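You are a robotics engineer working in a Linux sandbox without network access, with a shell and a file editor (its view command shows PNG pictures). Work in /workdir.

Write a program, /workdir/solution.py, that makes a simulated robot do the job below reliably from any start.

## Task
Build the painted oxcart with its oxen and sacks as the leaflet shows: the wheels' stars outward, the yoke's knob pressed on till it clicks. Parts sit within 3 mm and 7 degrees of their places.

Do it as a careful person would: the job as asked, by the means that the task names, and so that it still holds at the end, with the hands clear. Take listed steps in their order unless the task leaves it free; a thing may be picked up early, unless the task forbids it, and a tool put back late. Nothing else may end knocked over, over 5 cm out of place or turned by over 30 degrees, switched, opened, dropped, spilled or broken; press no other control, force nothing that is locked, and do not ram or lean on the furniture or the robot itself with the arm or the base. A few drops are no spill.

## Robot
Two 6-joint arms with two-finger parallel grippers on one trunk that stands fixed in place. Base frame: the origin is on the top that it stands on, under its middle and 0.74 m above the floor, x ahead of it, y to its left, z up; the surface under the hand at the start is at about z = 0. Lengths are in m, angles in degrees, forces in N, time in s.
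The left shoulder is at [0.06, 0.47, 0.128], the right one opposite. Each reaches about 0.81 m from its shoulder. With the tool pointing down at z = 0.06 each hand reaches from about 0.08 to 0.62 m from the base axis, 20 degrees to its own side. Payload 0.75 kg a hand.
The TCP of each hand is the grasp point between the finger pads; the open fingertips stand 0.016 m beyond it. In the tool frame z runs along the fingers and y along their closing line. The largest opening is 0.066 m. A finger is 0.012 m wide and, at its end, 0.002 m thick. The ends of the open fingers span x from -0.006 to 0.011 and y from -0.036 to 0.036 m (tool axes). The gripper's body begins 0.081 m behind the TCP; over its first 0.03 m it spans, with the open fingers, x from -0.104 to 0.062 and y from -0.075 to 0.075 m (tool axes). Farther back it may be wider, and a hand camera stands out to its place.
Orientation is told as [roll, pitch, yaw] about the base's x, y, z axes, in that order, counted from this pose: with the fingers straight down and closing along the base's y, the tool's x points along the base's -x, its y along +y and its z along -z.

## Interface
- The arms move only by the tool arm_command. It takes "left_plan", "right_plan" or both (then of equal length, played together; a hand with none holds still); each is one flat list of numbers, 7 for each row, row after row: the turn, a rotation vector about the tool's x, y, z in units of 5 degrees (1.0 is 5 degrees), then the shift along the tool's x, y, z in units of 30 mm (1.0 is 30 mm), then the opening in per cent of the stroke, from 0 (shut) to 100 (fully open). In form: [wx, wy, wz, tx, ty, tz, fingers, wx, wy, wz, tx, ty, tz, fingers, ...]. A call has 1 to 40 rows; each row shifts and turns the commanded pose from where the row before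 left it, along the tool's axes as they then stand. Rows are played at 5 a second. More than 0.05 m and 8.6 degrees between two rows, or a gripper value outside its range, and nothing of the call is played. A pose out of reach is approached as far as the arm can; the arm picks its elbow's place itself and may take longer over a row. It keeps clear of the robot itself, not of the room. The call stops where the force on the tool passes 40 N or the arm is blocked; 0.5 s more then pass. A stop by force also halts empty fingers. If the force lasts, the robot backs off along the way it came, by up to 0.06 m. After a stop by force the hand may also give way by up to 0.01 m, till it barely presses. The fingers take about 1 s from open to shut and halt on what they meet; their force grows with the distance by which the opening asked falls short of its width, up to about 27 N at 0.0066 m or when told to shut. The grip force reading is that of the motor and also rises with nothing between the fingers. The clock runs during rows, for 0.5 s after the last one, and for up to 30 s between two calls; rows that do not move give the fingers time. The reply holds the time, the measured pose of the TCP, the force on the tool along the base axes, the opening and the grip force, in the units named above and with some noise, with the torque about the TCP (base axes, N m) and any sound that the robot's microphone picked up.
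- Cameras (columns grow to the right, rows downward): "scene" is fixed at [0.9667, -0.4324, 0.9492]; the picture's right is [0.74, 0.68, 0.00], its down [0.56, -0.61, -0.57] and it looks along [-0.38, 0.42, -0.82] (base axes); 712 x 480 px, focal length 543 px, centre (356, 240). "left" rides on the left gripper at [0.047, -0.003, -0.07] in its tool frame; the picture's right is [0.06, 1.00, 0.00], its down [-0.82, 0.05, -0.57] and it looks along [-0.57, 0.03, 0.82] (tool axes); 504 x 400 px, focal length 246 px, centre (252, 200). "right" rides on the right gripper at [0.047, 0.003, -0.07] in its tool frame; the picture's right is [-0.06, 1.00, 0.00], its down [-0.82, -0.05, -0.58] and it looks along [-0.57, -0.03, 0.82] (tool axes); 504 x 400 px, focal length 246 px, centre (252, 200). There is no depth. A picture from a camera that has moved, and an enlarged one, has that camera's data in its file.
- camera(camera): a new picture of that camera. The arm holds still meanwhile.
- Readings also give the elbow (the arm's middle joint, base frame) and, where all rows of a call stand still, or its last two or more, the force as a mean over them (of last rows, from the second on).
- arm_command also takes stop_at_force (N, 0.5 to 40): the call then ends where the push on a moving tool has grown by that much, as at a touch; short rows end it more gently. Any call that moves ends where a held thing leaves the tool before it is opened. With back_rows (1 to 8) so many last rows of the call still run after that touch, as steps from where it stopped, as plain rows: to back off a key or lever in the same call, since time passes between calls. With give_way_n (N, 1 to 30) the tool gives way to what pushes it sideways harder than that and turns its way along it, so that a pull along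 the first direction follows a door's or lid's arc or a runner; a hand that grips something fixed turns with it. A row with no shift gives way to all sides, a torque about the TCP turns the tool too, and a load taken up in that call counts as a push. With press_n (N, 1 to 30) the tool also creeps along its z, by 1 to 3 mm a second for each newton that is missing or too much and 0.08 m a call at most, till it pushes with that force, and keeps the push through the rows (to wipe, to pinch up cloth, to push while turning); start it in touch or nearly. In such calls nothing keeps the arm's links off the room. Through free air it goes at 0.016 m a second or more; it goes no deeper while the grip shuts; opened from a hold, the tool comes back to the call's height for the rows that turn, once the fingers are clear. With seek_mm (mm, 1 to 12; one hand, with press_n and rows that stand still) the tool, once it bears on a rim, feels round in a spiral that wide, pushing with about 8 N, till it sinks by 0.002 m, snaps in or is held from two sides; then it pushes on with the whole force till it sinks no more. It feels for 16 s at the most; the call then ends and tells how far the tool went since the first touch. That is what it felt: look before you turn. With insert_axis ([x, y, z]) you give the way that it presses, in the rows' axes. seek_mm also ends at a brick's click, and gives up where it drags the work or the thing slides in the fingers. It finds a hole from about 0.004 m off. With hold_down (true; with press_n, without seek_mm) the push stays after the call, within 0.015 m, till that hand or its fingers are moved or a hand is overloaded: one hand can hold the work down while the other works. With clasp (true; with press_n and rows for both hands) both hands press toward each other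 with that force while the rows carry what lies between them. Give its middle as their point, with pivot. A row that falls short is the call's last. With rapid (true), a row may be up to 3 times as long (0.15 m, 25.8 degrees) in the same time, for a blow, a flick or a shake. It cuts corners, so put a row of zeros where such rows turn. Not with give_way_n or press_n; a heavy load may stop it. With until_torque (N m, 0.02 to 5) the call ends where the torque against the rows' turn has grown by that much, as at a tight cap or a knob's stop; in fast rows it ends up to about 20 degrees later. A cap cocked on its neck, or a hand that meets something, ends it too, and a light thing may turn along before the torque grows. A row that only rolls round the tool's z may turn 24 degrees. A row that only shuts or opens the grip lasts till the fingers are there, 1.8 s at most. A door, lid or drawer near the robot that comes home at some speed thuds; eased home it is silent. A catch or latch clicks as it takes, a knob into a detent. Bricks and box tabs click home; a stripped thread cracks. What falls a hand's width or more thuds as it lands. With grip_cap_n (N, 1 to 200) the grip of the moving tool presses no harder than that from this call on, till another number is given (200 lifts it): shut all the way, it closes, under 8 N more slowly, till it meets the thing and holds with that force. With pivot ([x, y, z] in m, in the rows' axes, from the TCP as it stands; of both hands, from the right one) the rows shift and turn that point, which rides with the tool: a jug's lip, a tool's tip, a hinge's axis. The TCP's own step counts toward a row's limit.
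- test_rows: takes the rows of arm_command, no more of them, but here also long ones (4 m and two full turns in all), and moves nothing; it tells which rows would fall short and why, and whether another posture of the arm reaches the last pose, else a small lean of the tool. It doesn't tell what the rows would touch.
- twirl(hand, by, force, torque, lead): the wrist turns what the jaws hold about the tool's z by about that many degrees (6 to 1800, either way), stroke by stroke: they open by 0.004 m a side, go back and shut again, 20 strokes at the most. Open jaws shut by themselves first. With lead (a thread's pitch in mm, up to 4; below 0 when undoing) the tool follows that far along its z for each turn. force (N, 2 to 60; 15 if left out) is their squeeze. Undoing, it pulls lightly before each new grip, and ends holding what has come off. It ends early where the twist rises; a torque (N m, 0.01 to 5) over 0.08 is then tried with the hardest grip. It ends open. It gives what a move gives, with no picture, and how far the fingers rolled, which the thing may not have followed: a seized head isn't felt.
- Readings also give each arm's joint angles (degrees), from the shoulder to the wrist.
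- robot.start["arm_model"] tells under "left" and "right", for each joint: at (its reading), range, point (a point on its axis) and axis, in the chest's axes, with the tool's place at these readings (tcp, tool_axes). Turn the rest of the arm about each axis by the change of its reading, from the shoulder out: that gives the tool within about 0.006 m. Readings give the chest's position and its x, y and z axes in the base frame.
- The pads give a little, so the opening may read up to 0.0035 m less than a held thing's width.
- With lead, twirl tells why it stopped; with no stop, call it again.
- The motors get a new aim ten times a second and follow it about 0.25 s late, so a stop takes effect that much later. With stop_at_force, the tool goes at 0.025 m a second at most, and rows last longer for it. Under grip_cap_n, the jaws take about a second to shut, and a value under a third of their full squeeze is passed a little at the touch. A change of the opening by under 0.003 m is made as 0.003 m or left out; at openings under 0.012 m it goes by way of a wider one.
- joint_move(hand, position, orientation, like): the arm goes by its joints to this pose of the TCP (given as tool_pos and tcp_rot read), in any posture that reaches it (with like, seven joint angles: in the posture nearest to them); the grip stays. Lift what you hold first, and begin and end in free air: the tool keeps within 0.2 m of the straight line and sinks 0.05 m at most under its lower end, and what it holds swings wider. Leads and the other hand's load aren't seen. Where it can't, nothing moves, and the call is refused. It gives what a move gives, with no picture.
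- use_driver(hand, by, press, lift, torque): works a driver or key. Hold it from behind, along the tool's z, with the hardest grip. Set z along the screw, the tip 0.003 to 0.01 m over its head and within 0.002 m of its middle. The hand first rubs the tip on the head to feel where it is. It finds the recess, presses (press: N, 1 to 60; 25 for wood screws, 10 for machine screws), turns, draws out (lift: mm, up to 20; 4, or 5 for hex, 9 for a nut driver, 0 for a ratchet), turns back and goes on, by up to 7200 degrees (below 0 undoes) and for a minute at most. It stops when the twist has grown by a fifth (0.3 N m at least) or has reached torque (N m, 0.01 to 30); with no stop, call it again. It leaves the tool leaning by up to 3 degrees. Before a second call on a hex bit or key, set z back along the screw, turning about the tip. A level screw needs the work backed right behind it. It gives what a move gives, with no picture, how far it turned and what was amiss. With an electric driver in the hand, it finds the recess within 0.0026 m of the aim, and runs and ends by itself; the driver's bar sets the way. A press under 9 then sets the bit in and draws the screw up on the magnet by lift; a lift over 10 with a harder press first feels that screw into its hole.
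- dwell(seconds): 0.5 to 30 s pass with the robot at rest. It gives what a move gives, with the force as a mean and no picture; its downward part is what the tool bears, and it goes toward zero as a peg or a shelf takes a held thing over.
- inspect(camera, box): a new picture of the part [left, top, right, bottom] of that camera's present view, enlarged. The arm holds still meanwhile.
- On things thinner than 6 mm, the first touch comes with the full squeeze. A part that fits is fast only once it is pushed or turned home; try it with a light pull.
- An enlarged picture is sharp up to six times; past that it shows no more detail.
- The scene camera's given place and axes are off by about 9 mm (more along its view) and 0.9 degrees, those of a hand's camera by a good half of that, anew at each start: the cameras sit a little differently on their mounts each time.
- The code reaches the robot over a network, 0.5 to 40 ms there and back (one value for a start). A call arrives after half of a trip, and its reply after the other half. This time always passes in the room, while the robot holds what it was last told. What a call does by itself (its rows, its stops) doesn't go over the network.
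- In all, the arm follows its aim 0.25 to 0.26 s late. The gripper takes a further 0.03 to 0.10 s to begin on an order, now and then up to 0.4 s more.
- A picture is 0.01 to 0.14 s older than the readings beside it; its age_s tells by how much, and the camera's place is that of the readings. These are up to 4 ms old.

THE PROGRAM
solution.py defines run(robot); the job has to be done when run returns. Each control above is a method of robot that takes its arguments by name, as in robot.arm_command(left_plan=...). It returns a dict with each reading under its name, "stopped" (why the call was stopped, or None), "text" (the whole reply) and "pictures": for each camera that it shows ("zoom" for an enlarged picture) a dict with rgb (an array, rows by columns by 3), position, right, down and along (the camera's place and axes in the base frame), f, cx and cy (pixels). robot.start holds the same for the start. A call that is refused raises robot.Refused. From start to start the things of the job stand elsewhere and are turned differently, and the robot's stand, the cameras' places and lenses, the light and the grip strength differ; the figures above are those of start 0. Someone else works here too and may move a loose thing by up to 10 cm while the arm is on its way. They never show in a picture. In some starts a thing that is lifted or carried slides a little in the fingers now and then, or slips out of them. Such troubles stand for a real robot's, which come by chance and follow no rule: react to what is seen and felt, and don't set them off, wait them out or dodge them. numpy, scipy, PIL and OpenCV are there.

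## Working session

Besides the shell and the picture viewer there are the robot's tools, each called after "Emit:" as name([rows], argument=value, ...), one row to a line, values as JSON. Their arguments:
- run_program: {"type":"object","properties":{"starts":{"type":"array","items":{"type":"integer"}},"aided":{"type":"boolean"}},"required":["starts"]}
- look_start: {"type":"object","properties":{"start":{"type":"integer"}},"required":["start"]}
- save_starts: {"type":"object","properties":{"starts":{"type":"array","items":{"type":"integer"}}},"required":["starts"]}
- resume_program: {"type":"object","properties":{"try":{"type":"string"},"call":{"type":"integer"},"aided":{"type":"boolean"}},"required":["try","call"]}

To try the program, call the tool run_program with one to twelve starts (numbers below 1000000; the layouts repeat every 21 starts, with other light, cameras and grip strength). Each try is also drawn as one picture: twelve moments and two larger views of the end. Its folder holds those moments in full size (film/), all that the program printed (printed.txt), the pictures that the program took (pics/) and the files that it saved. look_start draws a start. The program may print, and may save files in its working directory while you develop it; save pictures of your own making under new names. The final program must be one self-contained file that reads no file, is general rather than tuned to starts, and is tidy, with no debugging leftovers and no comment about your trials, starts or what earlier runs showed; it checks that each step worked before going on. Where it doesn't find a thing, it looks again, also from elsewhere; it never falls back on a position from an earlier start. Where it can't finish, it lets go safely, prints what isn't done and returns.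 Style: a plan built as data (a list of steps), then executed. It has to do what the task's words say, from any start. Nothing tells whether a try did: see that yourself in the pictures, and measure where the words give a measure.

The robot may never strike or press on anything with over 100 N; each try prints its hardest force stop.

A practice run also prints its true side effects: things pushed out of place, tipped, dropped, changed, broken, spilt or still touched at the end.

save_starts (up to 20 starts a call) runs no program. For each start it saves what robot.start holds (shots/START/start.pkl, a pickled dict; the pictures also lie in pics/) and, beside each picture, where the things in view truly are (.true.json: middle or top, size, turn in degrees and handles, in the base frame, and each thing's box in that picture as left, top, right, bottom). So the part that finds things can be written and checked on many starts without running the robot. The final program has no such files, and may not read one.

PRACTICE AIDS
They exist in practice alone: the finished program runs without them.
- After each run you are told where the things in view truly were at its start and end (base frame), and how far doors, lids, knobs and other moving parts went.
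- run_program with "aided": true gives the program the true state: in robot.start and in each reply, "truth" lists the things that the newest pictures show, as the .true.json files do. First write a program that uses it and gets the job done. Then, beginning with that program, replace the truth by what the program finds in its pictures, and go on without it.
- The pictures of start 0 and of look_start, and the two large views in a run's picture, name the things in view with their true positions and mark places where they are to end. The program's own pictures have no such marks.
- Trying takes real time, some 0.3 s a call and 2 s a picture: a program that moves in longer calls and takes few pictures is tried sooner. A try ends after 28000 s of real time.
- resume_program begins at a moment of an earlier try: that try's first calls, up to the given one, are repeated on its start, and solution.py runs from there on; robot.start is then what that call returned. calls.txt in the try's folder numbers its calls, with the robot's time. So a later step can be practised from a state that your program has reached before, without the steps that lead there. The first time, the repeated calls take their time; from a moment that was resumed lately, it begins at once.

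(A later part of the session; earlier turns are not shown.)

```bash
cd /workdir && cat src/f_arm.py src/g_plan.py
```

```text
# ---------------------------------------------------------------- one arm

STROKE = 0.066
PINCH, TIP = np.array([[4, 0, 12.5], [4, 0, 16]]) * MM
GRIPPER = (("finger -1", -1), ("finger 1", 1), ("palm", 0), ("lens", 0))


class Trouble(Exception):
    """Something didn't go as planned; the step is taken up again from a fresh look."""


class Arm:
    """Drives one soft arm, and learns from its pictures how far its readings are off."""

    STRAY = spread(0.3, 0.3, 0.3, 1.3, 1.3, 1.3)
    STIFFNESS = np.array([43, 265, 227, 78, 37, 10.4])
    DEAD_BAND = np.array([0.04, 0.1, 0.07, 0.12, 0.12, 0.2]) * DEG

    def __init__(self, robot, hand):
        self.robot, self.hand, start = robot, hand, robot.start
        self.q, reading = read_joints(start, hand), read_tool(start, hand)
        self.shoulder = np.array(start["chest position"]) + [0.06, 0.47 * SIDE[hand], 0]
        self.tool = Frame(reading)
        self.eye = Frame(inv(reading) @ camera_pose(start["pictures"][hand]), self.tool)
        self.links = [Body("link"), Body("link")]
        self.bodies = [Body(kind, pose(), self.tool) for kind, _ in GRIPPER] + self.links
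        self.fingers = self.bodies[:2]
        self.held, self.opening, self.heard = None, STROKE, ""
        # While the hand is among the things: the shift that gets it clear.
        self.way_out = None
        # Offsets of the six joints, of the arm's base, of the tool, and what strays from these near the last look.
        self.offsets, self.anchor = np.zeros(24), reading
        self.doubt = np.diag(np.r_[np.full(6, 2 * DEG) ** 2, np.diag(spread(0.3, 0.3, 0.3, 14, 14, 3)),
                                   np.diag(spread(0.5, 0.5, 0.5, 1.5, 1.5, 1.5)), np.diag(self.STRAY)])
        self.way, self.bias, self.play = np.zeros((3, 6))
        self.command = arm_frames(self.shoulder, self.q - self.lag(self.q, self.way))[0]
        self.take(start)

    # -- where the tool truly is

    def nearness(self, tool):
        distance, angle = gap_between(tool, self.anchor)
        return np.exp(-distance / 0.25 - angle / 1.5)

    def mounts(self, offsets):
        return nudged(pose(self.shoulder), offsets[6:12]), nudged(pose(), offsets[12:18])

    def tool_at(self, q, offsets=None):
        offsets = self.offsets if offsets is None else offsets
        base, tip = self.mounts(offsets)
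        tool = base @ arm_frames((0, 0, 0), q + offsets[:6])[0] @ tip
        return nudged(tool, offsets[18:] * self.nearness(tool))

    def joints(self, tools):
        """Joint readings and spans that put the tool at these poses."""
        base, tip = self.mounts(self.offsets)
        q, span = joints_for(np.zeros(3), inv(base) @ tools @ inv(tip))
        return q - self.offsets[:6], span

    def expect(self):
        """Make ready for a look from here; returns the covariance of the tool's pose."""
        keep = np.r_[np.ones(18), np.full(6, min(self.nearness(self.tool.pose), 0.985))]
        self.offsets, self.doubt, self.anchor = self.offsets * keep, self.doubt * np.outer(keep, keep), self.tool.pose
        self.doubt[18:, 18:] += (1 - keep[-1] ** 2) * self.STRAY
        self.tool.pose = self.tool_at(self.q)
        slopes = self.slopes()
        return slopes @ self.doubt @ slopes.T

    def slopes(self):
        here = self.tool_at(self.q)
        return np.array([twist_between(here, self.tool_at(self.q, self.offsets + 1e-4 * e)) for e in np.eye(24)]).T / 1e-4

    def learn(self, covariance):
        """Take in that a look has put the tool where it now stands."""
        slopes = self.slopes()
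        expected = slopes @ self.doubt @ slopes.T
        gain = self.doubt @ slopes.T @ np.linalg.inv(expected)
        self.anchor = self.tool.pose
        for _ in range(3):
            self.offsets = self.offsets + gain @ twist_between(self.tool_at(self.q), self.tool.pose)
        self.doubt = self.doubt - gain @ (expected - covariance) @ gain.T

    def take(self, reply):
        rough = read_joints(reply, self.hand)
        miss = twist_between(arm_frames(self.shoulder, rough)[0], read_tool(reply, self.hand))
        scale = TWIST_UNITS * [0.05, 0.05, 0.05, 0.1, 0.1, 0.1]
        rate = jacobian(self.shoulder, rough) / scale[:, None]
        self.q = rough + np.linalg.solve(rate.T @ rate + np.eye(6) / (0.1 * DEG) ** 2, rate.T @ (miss / scale))
        self.width, self.tool.pose = reply[self.hand + "_width"], self.tool_at(self.q)
        for s, finger in zip(BOTH, self.fingers):
            finger.local = pose(EY * s * self.width / 2)
        _, axes, points = arm_frames(self.shoulder + self.offsets[9:12], self.q + self.offsets[:6])
        for link, a, b in zip(self.links, points[1:3], points[[2, 4]]):
            link.pose = pose(a, tool_rotation(axes[1], np.cross(b - a, axes[1])))

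    # -- moving

    def lag(self, q, way):
        """How far weight and friction leave each joint from its command when it has moved this way."""
        load = gravity_torques(q)
        friction = [0.2, 0.45, 0.45, 0.2, 0.35, 0.33] + np.abs(load) * [0, 0.11, 0, 1.2, 0.3, 0]
        return (load * [0, 0.17, 0.05, 1.2, 0.7, 0] - way * friction) * DEG + self.bias + way * self.play

    def send(self, commands):
        rows = []
        for command in commands:
            for place in line(self.command, command, 0.045, 8 * DEG):
                move, self.command = inv(self.command) @ place, place
                rows.append([*rotvec(move[:3, :3]) / (5 * DEG), *move[:3, 3] / 0.03, 100 * self.opening / STROKE])
        for first in range(0, len(rows), 40):
            reply = self.robot.arm_command(**{self.hand + "_plan": np.ravel(rows[first:first + 40]).round(6).tolist()})
            self.take(reply)
            self.heard += reply["text"]
            trace(self, reply)  # dev
            if reply["stopped"]:
                self.command, self.way = read_tool(reply, self.hand), 0 * self.way
                raise Trouble(f"the {self.hand} arm was stopped: {reply['stopped']}")

    def follow(self, path, gain=0.6):
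        """Run through joint readings with commands that allow for the lag; gain is how much of the miss to learn."""
        way, slack, commands = self.way, self.q, []
        for q in path:
            way = np.where(np.abs(q - slack) > self.DEAD_BAND, np.sign(q - slack), way)
            slack = np.clip(slack, q - self.DEAD_BAND, q + self.DEAD_BAND)
            if not commands and (way != self.way)[1:3].any():
                commands.append(self.q - self.lag(self.q, 0.75 * way + 0.25 * self.way))
            commands.append(q - self.lag(q, way))
        self.way = way
        self.send([arm_frames(self.shoulder, q)[0] for q in commands])
        miss = np.clip(self.q - path[-1], -DEG, DEG)
        self.bias = np.clip(self.bias + 0.65 * gain * miss, -2.5 * DEG, 2.5 * DEG)
        self.play = np.clip(self.play + 0.35 * gain * miss * way, -0.6 * DEG, 0.6 * DEG)

    def path_through(self, tools):
        return self.joints(np.array([nudged(tool, -self.offsets[18:] * self.nearness(tool)) for tool in tools]))[0]

    def glide(self, target, step=0.008, gain=0.6):
        self.follow(self.path_through(line(self.tool.pose, target, step, 4 * DEG)), gain)

    def settle(self, target, within=1.0 * MM, tries=4):
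        for _ in range(tries):
            if gap_between(self.tool.pose, target)[0] > within:
                self.glide(target)

    def lean(self, force, point):
        """Bear with this force on what the hand touches at this point."""
        rates = jacobian(self.shoulder, self.q + self.offsets[:6])
        torques = np.r_[np.cross(point - self.tool.pose[:3, 3], force), force] @ rates
        self.way = np.clip(torques / self.STIFFNESS / self.DEAD_BAND, -1, 1)
        self.send([arm_frames(self.shoulder, self.q - self.lag(self.q, self.way) + torques / self.STIFFNESS)[0]])

    def relax(self):
        self.lean(np.zeros(3), np.zeros(3))

    def grip(self, opening):
        self.opening = float(np.clip(opening, 0, STROKE))
        self.send([self.command])

    def holds_something(self):
        return self.opening == 0 and self.width > 2.2 * MM


# ---------------------------------------------------------------- planning grips and ways

PICK_GAP, RELEASE_GAP, STAND_OFF, LIFT = 7 * MM, 4 * MM, 45 * MM, 35 * MM
LONGEST_SPAN = 0.596

# A stance is where a tool stands, how wide its jaws are open and the way that it can come and leave by.
Stance = namedtuple("Stance", "cost tool opening way_out")


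@lru_cache(maxsize=None)
def gripper_cloud():
    """Points on the gripper, closer together near the tips; how each moves with the jaws; the margin it needs."""
    rows = []
    for kind, side in GRIPPER:
        points = SHAPES[kind].skin(2 * MM if side else 6 * MM)
        away = points - PINCH - 25 * MM * EZ
        cells = (8 * np.c_[unit(away), np.log(norm(away))]).round()
        points = points[np.unique(cells, axis=0, return_index=True)[1]]
        rows.append(np.c_[points, np.full(len(points), side / 2)])
    rows = np.random.default_rng(0).permutation(np.vstack(rows))
    return rows[:, :3], np.outer(rows[:, 3], EY), 0.04 * norm(rows[:, :3] - PINCH)


def carry_all(poses, points):
    return points @ np.swapaxes(poses[..., :3, :3], -1, -2) + poses[..., None, :3, 3]


def shift_all(poses, by):
    poses = poses.copy()
    poses[..., :3, 3] += by
    return poses


def room_for(tools, openings, bodies, every=1, far=0.016):
    """How far the gripper stays clear of everything at each of these poses."""
    points, slides, margins = (v[::every] for v in gripper_cloud())
    points = carry_all(tools, points + np.multiply.outer(openings, slides))
    return (clearance(points, bodies, far) - margins).min(-1)


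def links_clear(arm, tools, bodies):
    """Whether upper arm and forearm keep off everything with the tool at each of these poses."""
    q, shoulder = arm.joints(tools)[0] + arm.offsets[:6], arm.shoulder + arm.offsets[9:12]
    pitch = q[:, 1] + UPPER_BEND
    elbow = shoulder + UPPER_ARM * np.c_[np.sin(pitch) * np.cos(q[:, 0]), np.sin(pitch) * np.sin(q[:, 0]), np.cos(pitch)]
    points = np.r_[np.linspace(shoulder, elbow, 9)[3:], np.linspace(elbow, tools[:, :3, 3] - WRIST * tools[:, :3, 2], 9)]
    return clearance(points, bodies, 0.05).min(0) > 0.04


def strain(arm, tools):
    """How awkward each tool pose is for the arm; endless where it is out of reach."""
    q, span = arm.joints(tools)
    cost = ((np.maximum(span - 0.53, 0) / 0.035) ** 3 + (np.maximum(35 * DEG - q[..., 4], 0) / 0.2) ** 2
            + 0.25 * q[..., 3] ** 2 + 0.08 * q[..., 5] ** 2 + 0.8 * (1 + tools[..., 2, 2]))
    return np.where((span < LONGEST_SPAN) & ((q > JOINT_LOW) & (q < JOINT_HIGH)).all(-1), cost, np.inf)


@lru_cache(maxsize=None)
def grips_for(kind):
    """All ways to pinch a kind of part: tool poses in the part's frame, widths and costs."""
    grips = []
    for hold in KINDS[kind].holds:
        for flip, angle, lean in itertools.product(BOTH, range(0, 360, 10), hold.leans):
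            approach = rot(hold.closing * angle * DEG)[abs(hold.closing).argmin()]
            turn = tool_rotation(flip * hold.closing, approach) @ rot(EX * lean * DEG)
            grips.append((pose(np.array(hold.point) * MM - turn @ PINCH, turn), hold.width * MM, hold.cost + abs(lean) / 8))
    tools, widths, costs = map(np.array, zip(*grips))
    points, slides, _ = gripper_cloud()
    points = carry_all(tools, points + np.multiply.outer(widths, slides))
    fits = SHAPES[kind].clearance(points.reshape(-1, 3), MM).reshape(len(tools), -1).min(1) > -2.5 * MM
    return tools[fits], widths[fits], costs[fits]


def twins(kind, place, count=36):
    """Poses that look the same as the given one; of a round thing, this many."""
    count = KINDS[kind].fold or count
    return place @ np.array([flat_pose(0, 0, 0, 2 * np.pi * k / count) for k in range(count)])


def landings(kind, place):
    """The poses in which a part may be let go at a place: an ox set on an edge of its base rocks upright."""
    if kind not in OXEN:
        return twins(kind, place)
    tips = [(pose(EY * -np.sign(angle) * 14 * MM), rot(EX * angle * DEG)) for angle in (0, -6, 6, -12, 12)]
    return place @ np.array([edge @ pose(rotation=turn) @ inv(edge) for edge, turn in tips])


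def stances(arm, places, grips, openings, lead, bodies, askew=()):
    """The best stance for each grip on a part at any of these places, as {number of the grip: stance}.

    The part is to be moved by lead from there. Where the shutting jaws can turn the part straight, they may
    stand askew: by pairs of a turn about the vertical and a lean (degrees).
    """
    exact, tools, costs = places[None] @ grips[:, None] @ pose(PINCH), [], []
    for turn, lean in ((0, 0), *askew):
        tool = exact.copy()
        tool[..., :3, :3] = rot(EZ * turn * DEG) @ exact[..., :3, :3] @ rot(EX * lean * DEG)
        tools.append(tool @ pose(-PINCH))
        costs.append(0.7 * strain(arm, tools[-1]) + 0.3 * strain(arm, shift_all(tools[-1], lead)) + (turn ** 2 + lean ** 2) / 250)
    tipping = 40 * (1 - places[:, :3, 2] @ places[0, :3, 2])
    tools, costs = np.concatenate(tools, 1), np.concatenate(costs + tipping, 1)
    usable = np.isfinite(costs)
    usable[usable] = links_clear(arm, tools[usable], bodies)
    numbers, tools, costs = np.nonzero(usable)[0], tools[usable], costs[usable]
    for every in (40, 8, 1):
        room = room_for(tools, openings[numbers], bodies, every)
        numbers, tools, costs, room = (v[room > 0.5 * MM] for v in (numbers, tools, costs, room))
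    costs = costs + (np.maximum(5 * MM - room, 0) / (3 * MM)) ** 2
    order = np.lexsort((costs, numbers))
    order = order[np.arange(len(order)) - np.searchsorted(numbers[order], numbers[order]) < 2]
    numbers, tools, costs, room = (v[order] for v in (numbers, tools, costs, room))
    found = {}
    for upward in (0.5, 0, 1):
        ways = unit(upward * EZ - (1 - upward) * tools[:, :3, 2])
        passing = np.array([shift_all(tools, ways * STAND_OFF * part) for part in (0.2, 0.45, 0.7, 1)])
        left = room_for(passing, openings[numbers], bodies, 3).min(0)
        totals = costs + 0.1 * strain(arm, passing[-1]) + (np.maximum(np.minimum(room, 5 * MM) - left, 0) / (2 * MM)) ** 2
        for number, total, tool, way, spare in zip(numbers, totals, tools, ways, left):
            if spare > 0.5 * MM and total < (found[number].cost - 0.1 if number in found else np.inf):
                found[number] = Stance(total, tool, openings[number], way)
    return found


def joint_line(a, b):
    count = 1 + int(norm((b - a) / [3.2, 3.2, 4.5, 7, 6, 7]) / DEG)
    return np.linspace(a, b, count + 1)[1:]


def route(arm, goal, bodies):
    """Joint angles that lead to the goal's, with the arm raised as far as the things on the way ask."""
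    load = carry(arm.held.local, arm.held.shape.skin(8 * MM)) if arm.held else PINCH[None]
    best = np.inf, None
    for lifts in sorted(itertools.product((0, 7, 15, 25, 38), repeat=2), key=sum):
        if sum(lifts) / 30 >= best[0]:
            break
        high = [q - np.eye(6)[1] * min(lift * DEG, max(q[1] - JOINT_LOW[1], 0)) for q, lift in zip((arm.q, goal), lifts)]
        corners = [arm.q, *high, goal]
        path = np.vstack([joint_line(a, b) for a, b in zip(corners, corners[1:]) if (a != b).any()] or [goal])
        tools = np.array([arm.tool_at(q) for q in np.vstack([path, (path[1:] + path[:-1]) / 2])])
        room = np.minimum(room_for(tools, arm.width, bodies, 4, 0.035), clearance(carry_all(tools, load), bodies, 0.03).min(1))
        cost = sum(lifts) / 30 + np.sum((np.maximum(0.025 - room, 0) / 0.015) ** 4)
        if cost < best[0] and room.min() > 0 and links_clear(arm, tools[len(path):], bodies)[2:-2].all():
            best = cost, path
    if best[1] is None:
        raise Trouble(f"the {arm.hand} arm has no clear way")
    return best[1]


def pointing_at(point, ahead, rolls):
    """Tool poses from all sides above that bring a point of the tool's frame to the given one."""
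    turns = [rot(EZ * heading * DEG) @ rot(-EY * tilt * DEG) @ DOWN @ rot(EZ * roll * DEG)
             for heading, tilt, roll in itertools.product(range(0, 360, 20), range(5, 70, 12), rolls)]
    return np.array([pose(point - turn @ ahead, turn) for turn in turns])


def viewpoints(arm, point, distance, bodies):
    """Tool poses from which the hand's camera has a clear view of the point, the easiest first."""
    sight = unit([-0.45, 0, 0.9])
    tools = pointing_at(point, sight * distance + arm.eye.local[:3, 3], (0, 180))
    costs = strain(arm, tools) + 3 * (1 + tools[:, 2, :3] @ sight)
    tools = tools[np.argsort(costs)[:np.isfinite(costs).sum()]]
    tools = tools[links_clear(arm, tools, bodies)]
    lines = point - np.multiply.outer(np.linspace(0.03, distance, 20), tools[:, :3, :3] @ sight)
    return tools[(room_for(tools, STROKE, bodies, 4, 0.045) > 0.03) & (clearance(lines, bodies, MM).min(0) > 0)]
```

```bash
cd /workdir && cat src/h_shop.py
```

```text
# ---------------------------------------------------------------- what stands where

ON_TABLE = spread(0.01, 0.01, 10, 30, 30, 0.01)
FREE = spread(4, 4, 6, 5, 5, 2)
SNUG = ("linchpin", "stake", "side", "gate", "yoke")
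LOOSE_KINDS = ("white ox", "black ox", "yoke", "sack", "sack", "linchpin", "linchpin", "knob")


class Workshop:
    """The arms, the cameras and a model of the things on the table, kept true by looking."""

    def __init__(self, robot):
        self.robot, shots = robot, robot.start["pictures"]
        self.arms = {hand: Arm(robot, hand) for hand in SIDE}
        self.scene = Frame(camera_pose(shots["scene"]))
        self.views = {hand: Picture(shots[hand], arm.eye) for hand, arm in self.arms.items()}
        self.views["scene"] = Picture(shots["scene"], self.scene)
        self.bed, self.leaflet, self.floors, self.things, self.lost = Body("bed"), Body("leaflet"), [], [], []

    def around(self, *without):
        return [body for body in self.things if body not in without]

    def in_sight(self, *without):
        return self.around(*without) + [body for arm in self.arms.values() for body in arm.bodies]

    def loose_parts(self):
        return [body for body in self.things if KINDS[body.kind].holds and body.carrier is None]

    def other(self, arm):
        return self.arms[OTHER[arm.hand]]

    def shoot(self, camera, centre=None, radius=None):
        """A new picture: the whole view, or enlarged round a point."""
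        view = self.views[camera]
        if centre is None:
            return Picture(self.robot.camera(camera=camera)["pictures"][camera], view.eye)
        pixel, depth = view.project(centre)
        half = view.size / 2 * np.clip(2 * radius * view.f / max(depth, 0.02) / view.size[1], 1 / 6, 0.9)
        pixel = np.clip(pixel, half + 0.01, view.size - half - 0.01)
        reply = self.robot.inspect(camera=camera, box=np.r_[pixel - half, pixel + half].tolist())
        return Picture(reply["pictures"]["zoom"], view.eye)

    # -- getting about

    def go(self, arm, q, gain):
        arm.follow(route(arm, q, self.around(arm.held) + self.other(arm).bodies), gain)

    def travel(self, arm, tool):
        if not self.other(arm).held:
            self.park(self.other(arm))
        self.go(arm, arm.path_through([tool])[0], 0.3)

    def park(self, *arms):
        for arm in arms:
            rest = np.array([15 * SIDE[arm.hand], -25, 5, 0, 105, 0]) * DEG
            if norm(arm.q - rest) > 10 * DEG:
                self.go(arm, rest, 0)

    # -- finding

    def spot(self, body, camera, whole, spots=None):
        """Look closely where the body may be; returns how sure the best find is, and its pose."""
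        others, best = self.in_sight(body), (0.0, None)
        for place in spots or likely_spots(whole, body, others, 5):
            close = self.shoot(camera, place, 1.6 * body.shape.radius)
            best = max(best, identify(close, body, place, others, self.floors), key=lambda find: find[0])
            if best[0] > 0.55:
                break
        note("spot", body.kind, camera, round(best[0], 2))  # dev
        return best

    def find_fixture(self, body, whole, near):
        quality, place = self.spot(body, "scene", whole, [near, *likely_spots(whole, body, self.in_sight(body), 3)])
        if quality < 0.1:
            raise Trouble(f"the {body.kind} isn't to be seen")
        body.pose = flat_pose(*place[:2, 3], 0, yaw_of(place))
        self.things = self.around(body) + [body]
        fit([(whole, body)], {body: ON_TABLE}, self.in_sight(), (20, 12, 8, 5))
        body.home = body.pose
        return body

    def survey(self):
        """Find the bed, the trays and all parts, and set the scene camera right by them."""
        self.things, self.floors, whole = [], [], self.shoot("scene")
        camera = {self.scene: spread(0.7, 0.7, 0.7, 10, 10, 10)}
        centre = self.find_fixture(self.bed, whole, np.r_[TABLE.mean(0), 0.05]).pose[:3, 3]
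        fit([(whole, self.bed)], {self.bed: ON_TABLE, **camera}, self.in_sight(), (15, 10, 6, 4))
        trays = {side: self.find_fixture(Body(hand + " tray"), whole, centre + [0, 0.3 * side, 0.01])
                 for hand, side in SIDE.items()}
        self.floors = list(self.things)
        floors = dict.fromkeys(self.floors, ON_TABLE)
        fit([(whole, body) for body in self.floors], {**floors, **camera}, self.in_sight(), (15, 10, 6, 4))
        racked = [Body(kind, place, tray) for side, tray in trays.items() for kind, place in racked_parts(-side)]
        self.things += racked
        sights = self.sights([self.shoot("scene", body.middle, 0.8 * body.shape.radius) for body in self.floors], self.things)
        fit(sights, {**floors, **camera}, self.in_sight(), (12, 8, 5, 3, 2, 1))
        for part in racked:
            part.ride_on(None)
        self.find_fixture(self.leaflet, whole, centre + [-0.33, 0, 0.135])
        self.lost = [Body(kind) for kind in LOOSE_KINDS]
        self.seek_lost("scene")

    def seek_lost(self, camera):
        whole = self.shoot(camera) if self.lost else None
        for part in list(self.lost):
            quality, place = self.spot(part, camera, whole)
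            if quality > (0.27 if camera == "scene" else 0.4):
                part.pose = place
                self.lost.remove(part)
                self.things.append(part)

    def search(self):
        """Look for the lost parts from above, and then with the hands' cameras all over the table."""
        self.park(*self.arms.values())
        self.seek_lost("scene")
        for (x, y), arm in itertools.product(((0.42, 0.36), (0.48, 0.14), (0.6, 0.34), (0.45, 0.52)), self.arms.values()):
            if self.lost and not arm.held and self.view(arm, np.array([x, y * SIDE[arm.hand], 0.02]), 0.3):
                self.look(arm)
                self.seek_lost(arm.hand)

    def lose(self, part):
        note("! lost", part.kind)  # dev
        for arm in self.arms.values():
            arm.held = None if arm.held is part else arm.held
        part.ride_on(None)
        self.things.remove(part)
        self.lost.append(part)

    def missing(self, part, picture):
        """Whether a picture that should show the part doesn't."""
        trial = Body(part.kind, part.pose)
        agreeing, expected = fit([(picture, trial)], {trial: FREE}, self.in_sight(part), (4, 2)).count([trial])
        return agreeing < (0.3 * expected - 3 if part.carrier is None else 0.2 * expected - 6)

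    def review(self):
        """Check that everything still stands where it is thought to, and look for what doesn't."""
        pictures, count = [self.overview(floor) for floor in self.floors], len(self.lost)
        for floor, picture in zip(self.floors, pictures):
            if not self.track(floor, picture):
                self.park(*self.arms.values())
                self.track(self.find_fixture(floor, self.shoot("scene"), floor.middle), self.overview(floor))
        for part in [body for body in self.things if KINDS[body.kind].holds and body.carrier in (None, self.bed)]:
            showing = [picture for picture in pictures if picture.shows(picture.project(part.middle)[0], 20)]
            if all(self.missing(part, picture) for picture in showing):
                if self.missing(part, self.shoot("scene", part.middle, 1.3 * part.shape.radius)):
                    self.lose(part)
        if len(self.lost) > count:
            self.search()

    # -- measuring

    @staticmethod
    def sights(pictures, bodies):
        return [(picture, body) for picture in pictures for body in bodies if picture.may_show(body)]

    def mount_camera(self, arm):
        """Measure how the hand's camera sits by the fingers' outlines."""
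        sights = []
        for opening in (0.014, 0.036, STROKE):
            arm.grip(opening)
            picture = self.shoot(arm.hand)
            sights += [(picture, Body(finger.kind, finger.local, arm.tool)) for finger in arm.fingers]
        result = fit(sights, {arm.eye: spread(0.5, 0.5, 0.5, 6, 6, 6)}, [], (8, 6, 4, 3, 2, 1, 0.6))
        note("mount", arm.hand, result.share([b for _, b in sights]), arm.eye.local[:3, 3] / MM)  # dev

    def overview(self, floor):
        return self.shoot("scene", floor.middle, 0.75 * floor.shape.radius)

    def track(self, floor, picture):
        """Follow the bed or a tray if it has slid a little; returns whether it was seen."""
        believed, tries = floor.pose, []
        for reaches in ((3, 2, 1), (12, 8, 5, 3, 2, 1), (28, 20, 12, 8, 5, 3, 2, 1)):
            floor.pose = believed
            tries.append((fit([(picture, floor)], {floor: ON_TABLE}, self.in_sight(), reaches).share([floor]), floor.pose))
            if tries[-1][0] > 0.7:
                break
        share, floor.pose = max(tries, key=lambda t: t[0])
        if len(tries) > 1: note("track", floor.kind, np.array([t[0] for t in tries]), twist_between(believed, floor.pose)[2:5] / TWIST_UNITS[2:5])  # dev
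        return share > 0.42

    def look(self, arm, part=None, doubt=FREE, closely=False):
        """Measure the tool, the bed and a part together, from the hand's camera and the scene camera."""
        floor = min(self.floors, key=lambda body: norm(body.middle - carry(arm.eye.pose, 0.1 * EZ)))
        pictures = [self.overview(floor), self.shoot(arm.hand)]
        if closely:
            cameras = ("scene", arm.hand) if part.shape.radius < 0.04 else ("scene",)
            pictures += [self.shoot(camera, part.middle, part.shape.radius + 0.012) for camera in cameras]
        if not self.track(floor, pictures[0]):
            raise Trouble(f"the {floor.kind} has been moved")
        loose = {arm.tool: arm.expect(), **dict.fromkeys(self.floors, spread(0.01, 0.01, 0.3, 1, 1, 0.01))}
        marks = [body for body in self.around(part) if body in self.floors or body.carrier is self.bed and body.kind in SNUG]
        if np.trace(loose[arm.tool][:3, :3]) > (2.5 * DEG) ** 2:
            self.get_bearings(arm, pictures[1], loose[arm.tool])
        reach = max(4, 2.5 * np.sqrt(np.diag(loose[arm.tool]) @ [0.02, 0.02, 0.02, 1, 1, 1]) / MM)
        sights = self.sights(pictures, marks) + self.sights(pictures[::2], arm.fingers)
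        if part:
            sights, loose[part], before = sights + self.sights(pictures, [part]), doubt, part.local
        result = fit(sights, loose, self.in_sight(), [r for r in (14, 9, 6, 4, 2.5, 1.5, 0.8) if r <= reach])
        if part and min(result.credit(part, eye) for eye in (arm.eye, self.scene)) < 0.55:
            self.catch_up(arm, part, pictures)
            result = fit(sights, loose, self.in_sight(), (2.5, 1.5, 0.8))
        if part:
            part.local = nearest_twin(part.kind, part.local, before)
        show(self, arm, pictures, marks, [part] if part else [], result)  # dev
        if result.share(marks + [part], arm.eye) > 0.3:
            arm.learn(result.covariance[arm.tool])
        arm.tool.pose = arm.tool_at(arm.q)
        return result

    def catch_up(self, arm, part, pictures):
        """Find a part that has turned or slid too far for its edges to be followed."""
        believed, tries = part.pose, []
        pivot = arm.tool.pose @ pose(PINCH) if part is arm.held else pose(part.middle, rot(EX * np.pi / 2))
        changes = [pose(rotation=rot(EY * angle * DEG)) for angle in (0, 12, -12, 26, -26, 45, -45, 70, -70)]
        for change in changes + [pose(8 * MM * s * axis) for s in BOTH for axis in (EX, EZ)]:
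            part.pose = pivot @ change @ inv(pivot) @ believed
            result = fit(self.sights(pictures, [part]), {part: spread(6, 6, 6, 5, 5, 5)}, self.in_sight(), (7, 4, 2.5, 1.5))
            agreeing, expected = result.count([part])
            tries.append((agreeing - 0.3 * expected + (0 if tries else 0.1 * agreeing + 5), part.pose))
        note("catch up", np.array([t[0] for t in tries]).round())  # dev
        part.pose = max(tries, key=lambda t: t[0])[1]

    def get_bearings(self, arm, picture, doubt):
        """Bring a tool that may be degrees off roughly in line with its camera's picture."""
        believed, axes, tries = arm.tool.pose, arm.eye.pose[:3, :2], []
        marks = [body for body in self.things if body.kind != "leaflet"]
        for turn in itertools.product((0, -4, 4), repeat=2):
            arm.tool.pose = nudged(believed, np.r_[axes @ turn * DEG, 0, 0, 0])
            result = fit(self.sights([picture], marks), {arm.tool: doubt}, self.in_sight(), (20, 14, 9, 6, 3))
            tries.append((result.share(marks), arm.tool.pose))
            if tries[-1][0] > 0.55:
                break
        note("bearings", np.array([t[0] for t in tries]))  # dev
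        arm.tool.pose = max(tries, key=lambda t: t[0])[1]

    def view(self, arm, point, distance=0.2, choice=0):
        """Carry the hand's camera to where it sees the point; choice 0 is the easiest place and 1 the hardest."""
        tools = viewpoints(arm, point, distance, self.things)
        if len(tools):
            self.travel(arm, tools[int(choice * (len(tools) - 1))])
        return len(tools) > 0

    def calibrate(self, arm):
        """Learn the arm's errors from looks at its tray and at the bed."""
        tray = next(body for body in self.floors if body.kind.startswith(arm.hand))
        deck = carry(self.bed.pose, np.array([AXLE_X, 0, DECK_TOP]) * MM)
        racks = carry(tray.pose, [0.05, -0.03 * SIDE[arm.hand], 0.06])
        stops = ((racks, 0.24, 0), (deck, 0.2, 0), (racks, 0.2, 0.3), (deck, 0.16, 0.3), (deck, 0.16, 0.6))
        for number, (point, distance, choice) in enumerate(stops):
            seen = self.view(arm, point, distance, choice)
            if number == 0:
                self.mount_camera(arm)
            if seen:
                try:
                    self.look(arm)
                except Trouble:
                    self.review()

    def prepare(self):
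        for arm in self.arms.values():
            arm.glide(shifted(arm.tool.pose, EZ * max(0.0, 0.31 - arm.tool.pose[2, 3])), 0.03, 0)
            self.park(arm)
        self.survey()
        for arm in self.arms.values():
            self.calibrate(arm)
        if self.lost:
            self.search()
```

```bash
cd /workdir && cat src/i_move.py
```

```text
# ---------------------------------------------------------------- choosing the next move

# A move takes a part in one stance and gives it up in another: where a step says, or to the move of the other hand.
Move = namedtuple("Move", "cost arm part grip width pick put step receiver", defaults=(None,) * 8)
Push = namedtuple("Push", "cost arm body stance point by", defaults=(None,) * 5)
DETOUR, HANDOVER = 3.0, 6.0
FIRM_RESTS = {"linchpin": (1,), "stake": (1,), "side": (1,), "gate": (1,), "knob": (0, 1)}
# What can be slid with the shut fingertips: the middle and the radius of its footing, and the points (mm)
# to push it at, each with the way to push and the way that the fingers should point.
Slide = namedtuple("Slide", "middle radius touches")
SLIDES = {
    "leaflet": Slide(-0.05 * EX, 0.2, [*(((-14, y, 28), -EX, -EZ) for y in range(-180, 181, 45)),
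                                       *(((x, s * 212, -30 - 1.7 * x), -s * EY, -EX) for x in (-40, -65, -90) for s in BOTH)]),
    "bed": Slide(-0.015 * EX, 0.128, [*(((x, s * 88, 10), -s * EY, -EZ) for x in (-142, -75, -15, 60, 140) for s in BOTH),
                                      *(((AXLE_X + e * 6, s * 72, AXLE_Z - 11), -e * EX, -EZ) for e in BOTH for s in BOTH),
                                      *(((-6, s * 30, 78), -EX, -EZ) for s in BOTH), ((POLE_PIN_X - 5, 0, 94), EX, -EZ)])}


def cheapest(moves):
    return min([Move(np.inf), *moves], key=lambda move: move.cost)


def slid(body, point, by):
    """Where a body ends when a fingertip carries this point of it along."""
    slide, place = SLIDES[body.kind], body.pose
    for _ in range(5):
        middle, lever = carry(place, slide.middle), place[:3, :3] @ (point - slide.middle) * [1, 1, 0]
        turn = np.cross(lever, by / 5) / (slide.radius ** 2 + lever @ lever)
        place = pose(middle + by / 5 - np.cross(turn, lever), rot(turn)) @ pose(-middle) @ place
    return place


def few_best(found, count):
    return sorted(found, key=lambda number: found[number].cost)[:count]


def well_apart(a, b):
    """Whether two hands could work at these tool poses without meeting."""
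    gaps = norm(carry_all(a, PINCH - np.outer((0, 0.09, 0.2), EZ)) - carry_all(b, PINCH - np.outer((0, 0.09, 0.2), EZ)))
    return (gaps > (0.018, 0.115, 0.22)).all(-1)


class Planner:
    """Works out which arm takes which part by which grip, and how to change grip where no one grip will do."""

    def __init__(self, shop):
        self.shop, self.arms = shop, list(shop.arms.values())

    def lead_of(self, step):
        return self.shop.bed.pose[:3, :3] @ step.way * -(step.depth + step.lead)

    def options(self, part, grips, places, gap, lead, askew=()):
        """For each arm, its stances for the part at these places."""
        tools, widths, costs = grips
        bodies, openings = self.shop.around(part) + [Body(part.kind, places[0])], np.minimum(widths + 2 * gap, STROKE)
        return {arm: {n: stance._replace(cost=stance.cost + costs[n])
                      for n, stance in stances(arm, places, tools, openings, lead, bodies, askew).items()}
                for arm in self.arms}

    def picks(self, part, place):
        gap, askew = PICK_GAP, [(turn, 0) for turn in (-10, 10, -20, 20) if part.kind in (*OXEN, "yoke")]
        if part.kind == "wheel" and place[2, 2] < -0.7:
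            gap, askew = 1.5 * PICK_GAP, [(0, s * lean) for s in BOTH for lean in (15, 22, 30)]
        if part.kind in OXEN and place[2, 2] > 0.9:
            return self.options(part, grips_for(part.kind), landings(part.kind, place), 2 * PICK_GAP, LIFT * EZ, askew)
        return self.options(part, grips_for(part.kind), twins(part.kind, place), gap, LIFT * EZ, askew)

    def puts(self, part, grips, step):
        places = landings(part.kind, self.shop.bed.pose @ step.place)
        return self.options(part, grips, places, STROKE if part.kind in OXEN else RELEASE_GAP, self.lead_of(step))

    def beginnings(self, part):
        """The grips that a part can be taken by, with their stances; of a held part, the one that it is in."""
        for arm in self.arms:
            if arm.held is part:
                grips = inv(part.local)[None], np.array([arm.width + MM]), np.zeros(1)
                return grips, {arm: {0: Stance(0, None, 0, None)}}
        return grips_for(part.kind), self.picks(part, part.pose)

    @staticmethod
    def paired(part, grips, picks, puts, step):
        return cheapest(Move(picks[arm][n].cost + puts[arm][n].cost - grips[2][n], arm, part, grips[0][n], grips[1][n],
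                             picks[arm][n], puts[arm][n], step) for arm in picks for n in picks[arm].keys() & puts[arm].keys())

    def free_places(self, part, keep_clear):
        """Poses in which the part would rest firmly, well away from everything else."""
        spots = np.array(list(itertools.product(np.arange(0.3, 0.6, 0.03), np.arange(-0.45, 0.5, 0.025), [0.03])))
        others, places = self.shop.around(part) + keep_clear, []
        for rest, turn in rest_rotations(part.kind, 20):
            if rest not in FIRM_RESTS.get(part.kind, (0,)):
                continue
            bottom = (part.shape.points @ turn[2]).min()
            foot = np.unique((part.shape.skin(6 * MM) @ turn.T / 0.01 * [1, 1, 0]).round(), axis=0)
            foot = np.unique((foot[:, None] + box(-1, 1, -1, 1, 0, 0)).reshape(-1, 3), axis=0) * 0.01 + spots[:, None]
            levels = floor_height(foot, self.shop.floors)
            foot[..., 2] = levels + 3 * MM
            room = clearance(np.array([foot + EZ * z for z in (0, 0.02, 0.045, 0.07)]), others, 2 * MM).min((0, 2))
            places += [pose((*spot[:2], level.max() - bottom), turn)
                       for spot, level, free in zip(spots, levels, room) if free > MM and np.ptp(level) < MM]
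        return np.array(places).reshape(-1, 4, 4)

    def by_way_of_table(self, part, grips, picks, puts=None):
        """The move to a free place from which the part can be taken on to one of the puts, or just out of the way."""
        bed = self.shop.bed.pose
        places = self.free_places(part, [] if puts else [Body("work space", bed)])
        turns = twins(part.kind, pose(), 12)

        def least(tools, options):
            return np.min([np.full(len(places), np.inf)] + [
                strain(arm, places[:, None] @ (turns @ tools[n])).min(1) + found[n].cost
                for arm, found in options.items() for n in few_best(found, 30)], 0)

        bounds, best = least(grips[0], picks) + (least(grips_for(part.kind)[0], puts) if puts else 0), Move(np.inf)
        for k in np.argsort(bounds)[:150:3]:
            if bounds[k] + 1 >= best.cost:
                break
            stop = Step("a free place", part.kind, inv(bed) @ places[k], -EZ, 0, 25 * MM)
            move = self.paired(part, grips, picks, self.puts(part, grips, stop), stop)
            if move.arm and puts:
                onward = self.paired(part, grips_for(part.kind), self.picks(part, places[k]), puts, None)
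                move = move._replace(cost=move.cost + onward.cost)
            best = cheapest([best, move])
        return best._replace(cost=best.cost + DETOUR)

    def by_way_of_other_hand(self, part, grips, picks, puts):
        """The move that passes the part to the other hand, which sets it in or passes it back in a better grip."""
        (tools, widths, costs), turns = grips_for(part.kind), twins(part.kind, pose(), 8)
        meetings = np.array([pose((0.44, 0, 0.28), turn) for turn in Rotation.random(600, random_state=0).as_matrix()])
        aloft, moves = pose(EZ), []
        for giver in [arm for arm in picks if picks[arm]]:
            taker, onward = self.shop.other(giver), np.full(len(tools), np.inf)
            for n in few_best(puts[giver], 20):
                beside = well_apart(turns[:, None] @ tools[n], tools).any(0) & (widths == widths[n])
                onward[beside] = np.minimum(onward, puts[giver][n].cost + costs + HANDOVER + 2)[beside]
            for n, stance in puts[taker].items():
                onward[n] = min(onward[n], stance.cost)
            numbers = np.repeat(np.flatnonzero(np.isfinite(onward)), len(turns))
            seconds = np.tile(turns, (len(numbers) // len(turns), 1, 1)) @ tools[numbers]
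            openings = np.minimum(widths[numbers] + 2 * PICK_GAP, STROKE)
            for n in few_best(picks[giver], 12)[::2]:
                grip, width = grips[0][n], grips[1][n]
                opening = min(width + 2 * RELEASE_GAP, STROKE)
                hand = [Body(kind, aloft @ grip @ pose(EY * side * opening / 2)) for kind, side in GRIPPER]
                rows = np.flatnonzero(well_apart(grip, seconds))
                rows = rows[np.argsort(onward[numbers[rows]], kind="stable")[:1200]]
                room = np.min([room_for(aloft @ seconds[rows] @ pose(-EZ * back), openings[rows], hand, 3)
                               for back in (0, 0.025)], 0)
                rows, room = rows[room > 3 * MM][:300], room[room > 3 * MM][:300]
                if not len(rows):
                    continue
                totals = (strain(giver, meetings @ grip)[:, None] + strain(taker, meetings[:, None] @ seconds[rows])
                          + onward[numbers[rows]] + (np.maximum(10 * MM - room, 0) / (4 * MM)) ** 2)
                for m in np.argsort(totals.min(1))[:30]:
                    k = rows[totals[m].argmin()]
                    both = meetings[m] @ np.array([grip, seconds[k]])
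                    if room_for(both, STROKE, self.shop.around(part), 4, 0.04).min() > 0.025:
                        give, take = (Stance(0, tool, wide, -tool[:3, 2]) for tool, wide in zip(both, (opening, openings[k])))
                        moves.append(Move(picks[giver][n].cost + totals[m].min() + HANDOVER, giver, part, grip, width,
                                          picks[giver][n], give, None, Move(0, taker, part, seconds[k], widths[numbers[k]], take)))
                        break
        return cheapest(moves)

    def in_the_way(self, step):
        """The part that is in a hand, or else those that lie where the step's part has to pass."""
        goal, lead = self.shop.bed.pose @ step.place, self.lead_of(step)
        sweep = [Body(step.kind, shifted(goal, lead * share + EZ)) for share in np.linspace(0, 1, 6)]
        return [arm.held for arm in self.arms if arm.held] or [
            part for part in self.shop.loose_parts()
            if clearance(carry(part.pose, part.shape.skin(5 * MM)) + EZ, sweep, 6 * MM).min() < 5 * MM]

    def nearer_arm(self, part):
        return min(self.arms, key=lambda arm: norm(arm.shoulder - part.middle))

    def parts_for(self, steps):
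        """The parts to choose from for the first step, so that the later ones are left parts on their side."""
        parts = [part for part in self.shop.loose_parts() if part.kind == steps[0].kind]
        goals = [(self.shop.bed.pose @ step.place)[:3, 3] for step in steps if step.kind == steps[0].kind]
        order = min(itertools.permutations(parts), key=lambda order: sum(
            norm(goal - self.nearer_arm(part).shoulder) ** 8 for goal, part in zip(goals, order)))
        return self.in_the_way(steps[0])[:1] or [part for part in parts if self.nearer_arm(part) is self.nearer_arm(order[0])]

    def set_aside(self, part):
        grips, picks = self.beginnings(part)
        move = self.by_way_of_table(part, grips, picks)
        if move.arm:
            return move
        places = self.free_places(part, [Body("work space", self.shop.bed.pose)])
        puts = self.options(part, grips_for(part.kind), places[::1 + len(places) // 30], RELEASE_GAP, LIFT * EZ)
        return self.by_way_of_other_hand(part, grips, picks, puts)

    def next_move(self, step, parts):
        if parts[0].kind != step.kind:
            return self.set_aside(parts[0])
        choices = [(part, *self.beginnings(part)) for part in parts]
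        best = cheapest(self.paired(part, grips, picks, self.puts(part, grips, step), step) for part, grips, picks in choices)
        for detour, price in ((self.by_way_of_table, DETOUR), (self.by_way_of_other_hand, HANDOVER)):
            for part, grips, picks in choices:
                if best.cost > price + 3:
                    best = cheapest([best, detour(part, grips, picks, self.puts(part, grips_for(part.kind), step))])
        return best

    def awkwardness(self, step, part):
        """What the easiest way to set the part in would cost."""
        return max(2, min([30] + [stance.cost + HANDOVER * (arm is not self.nearer_arm(part))
                                  for arm, found in self.puts(part, grips_for(part.kind), step).items() for stance in found.values()]))

    def next_push(self, body, trouble):
        """The push that lessens trouble() the most, if one is worth it."""
        things, now, best = self.shop.things, body.pose, Push(trouble() - 1)
        standing_by = [other for other in things if body not in other.chain()]
        hull = np.vstack([carry(inv(now) @ other.pose, other.shape.skin(0.012)) for other in self.shop.around(*standing_by)])
        hull[:, 2] = np.maximum(hull[:, 2], 8 * MM)

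        def room(place):
            return np.array([other.shape.clearance(carry(inv(other.pose) @ place, hull), 0.012).min() for other in standing_by])

        least = room(now) - 2 * MM
        for point, way, pointing in SLIDES[body.kind].touches:
            point, way = np.array(point) * MM, now[:3, :3] @ way
            tools = inv(now) @ pointing_at(carry(now, point) - way * 0.013, TIP, (0, 90, 180, 270))
            tools = tools[tools[:, :3, 2] @ pointing > 0.25]
            found = {arm: list(stances(arm, now[None], tools, np.zeros(len(tools)), way * 0.02, things).values()) for arm in self.arms}
            for distance in (0.012, 0.025, 0.033, 0.04, 0.05, 0.06, 0.075, 0.09):
                after = slid(body, point, way * distance)
                if (room(after) < least).any() or gap_between(now, after)[1] > 14 * DEG:
                    break
                body.pose = after
                cost = trouble() + 15 * distance
                for arm in [arm for arm in found if found[arm] and cost < best.cost]:
                    ends = np.array([shifted(stance.tool, way * distance) for stance in found[arm]])
                    costs = cost + 0.2 * (strain(arm, ends) + [stance.cost for stance in found[arm]])
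                    costs[(room_for(ends, 0, things, 2) < MM) | ~links_clear(arm, ends, things)] = np.inf
                    best = cheapest([best, Push(costs.min(), arm, body, found[arm][costs.argmin()], point, way * distance)])
                body.pose = now
        return best if best.arm else None
```

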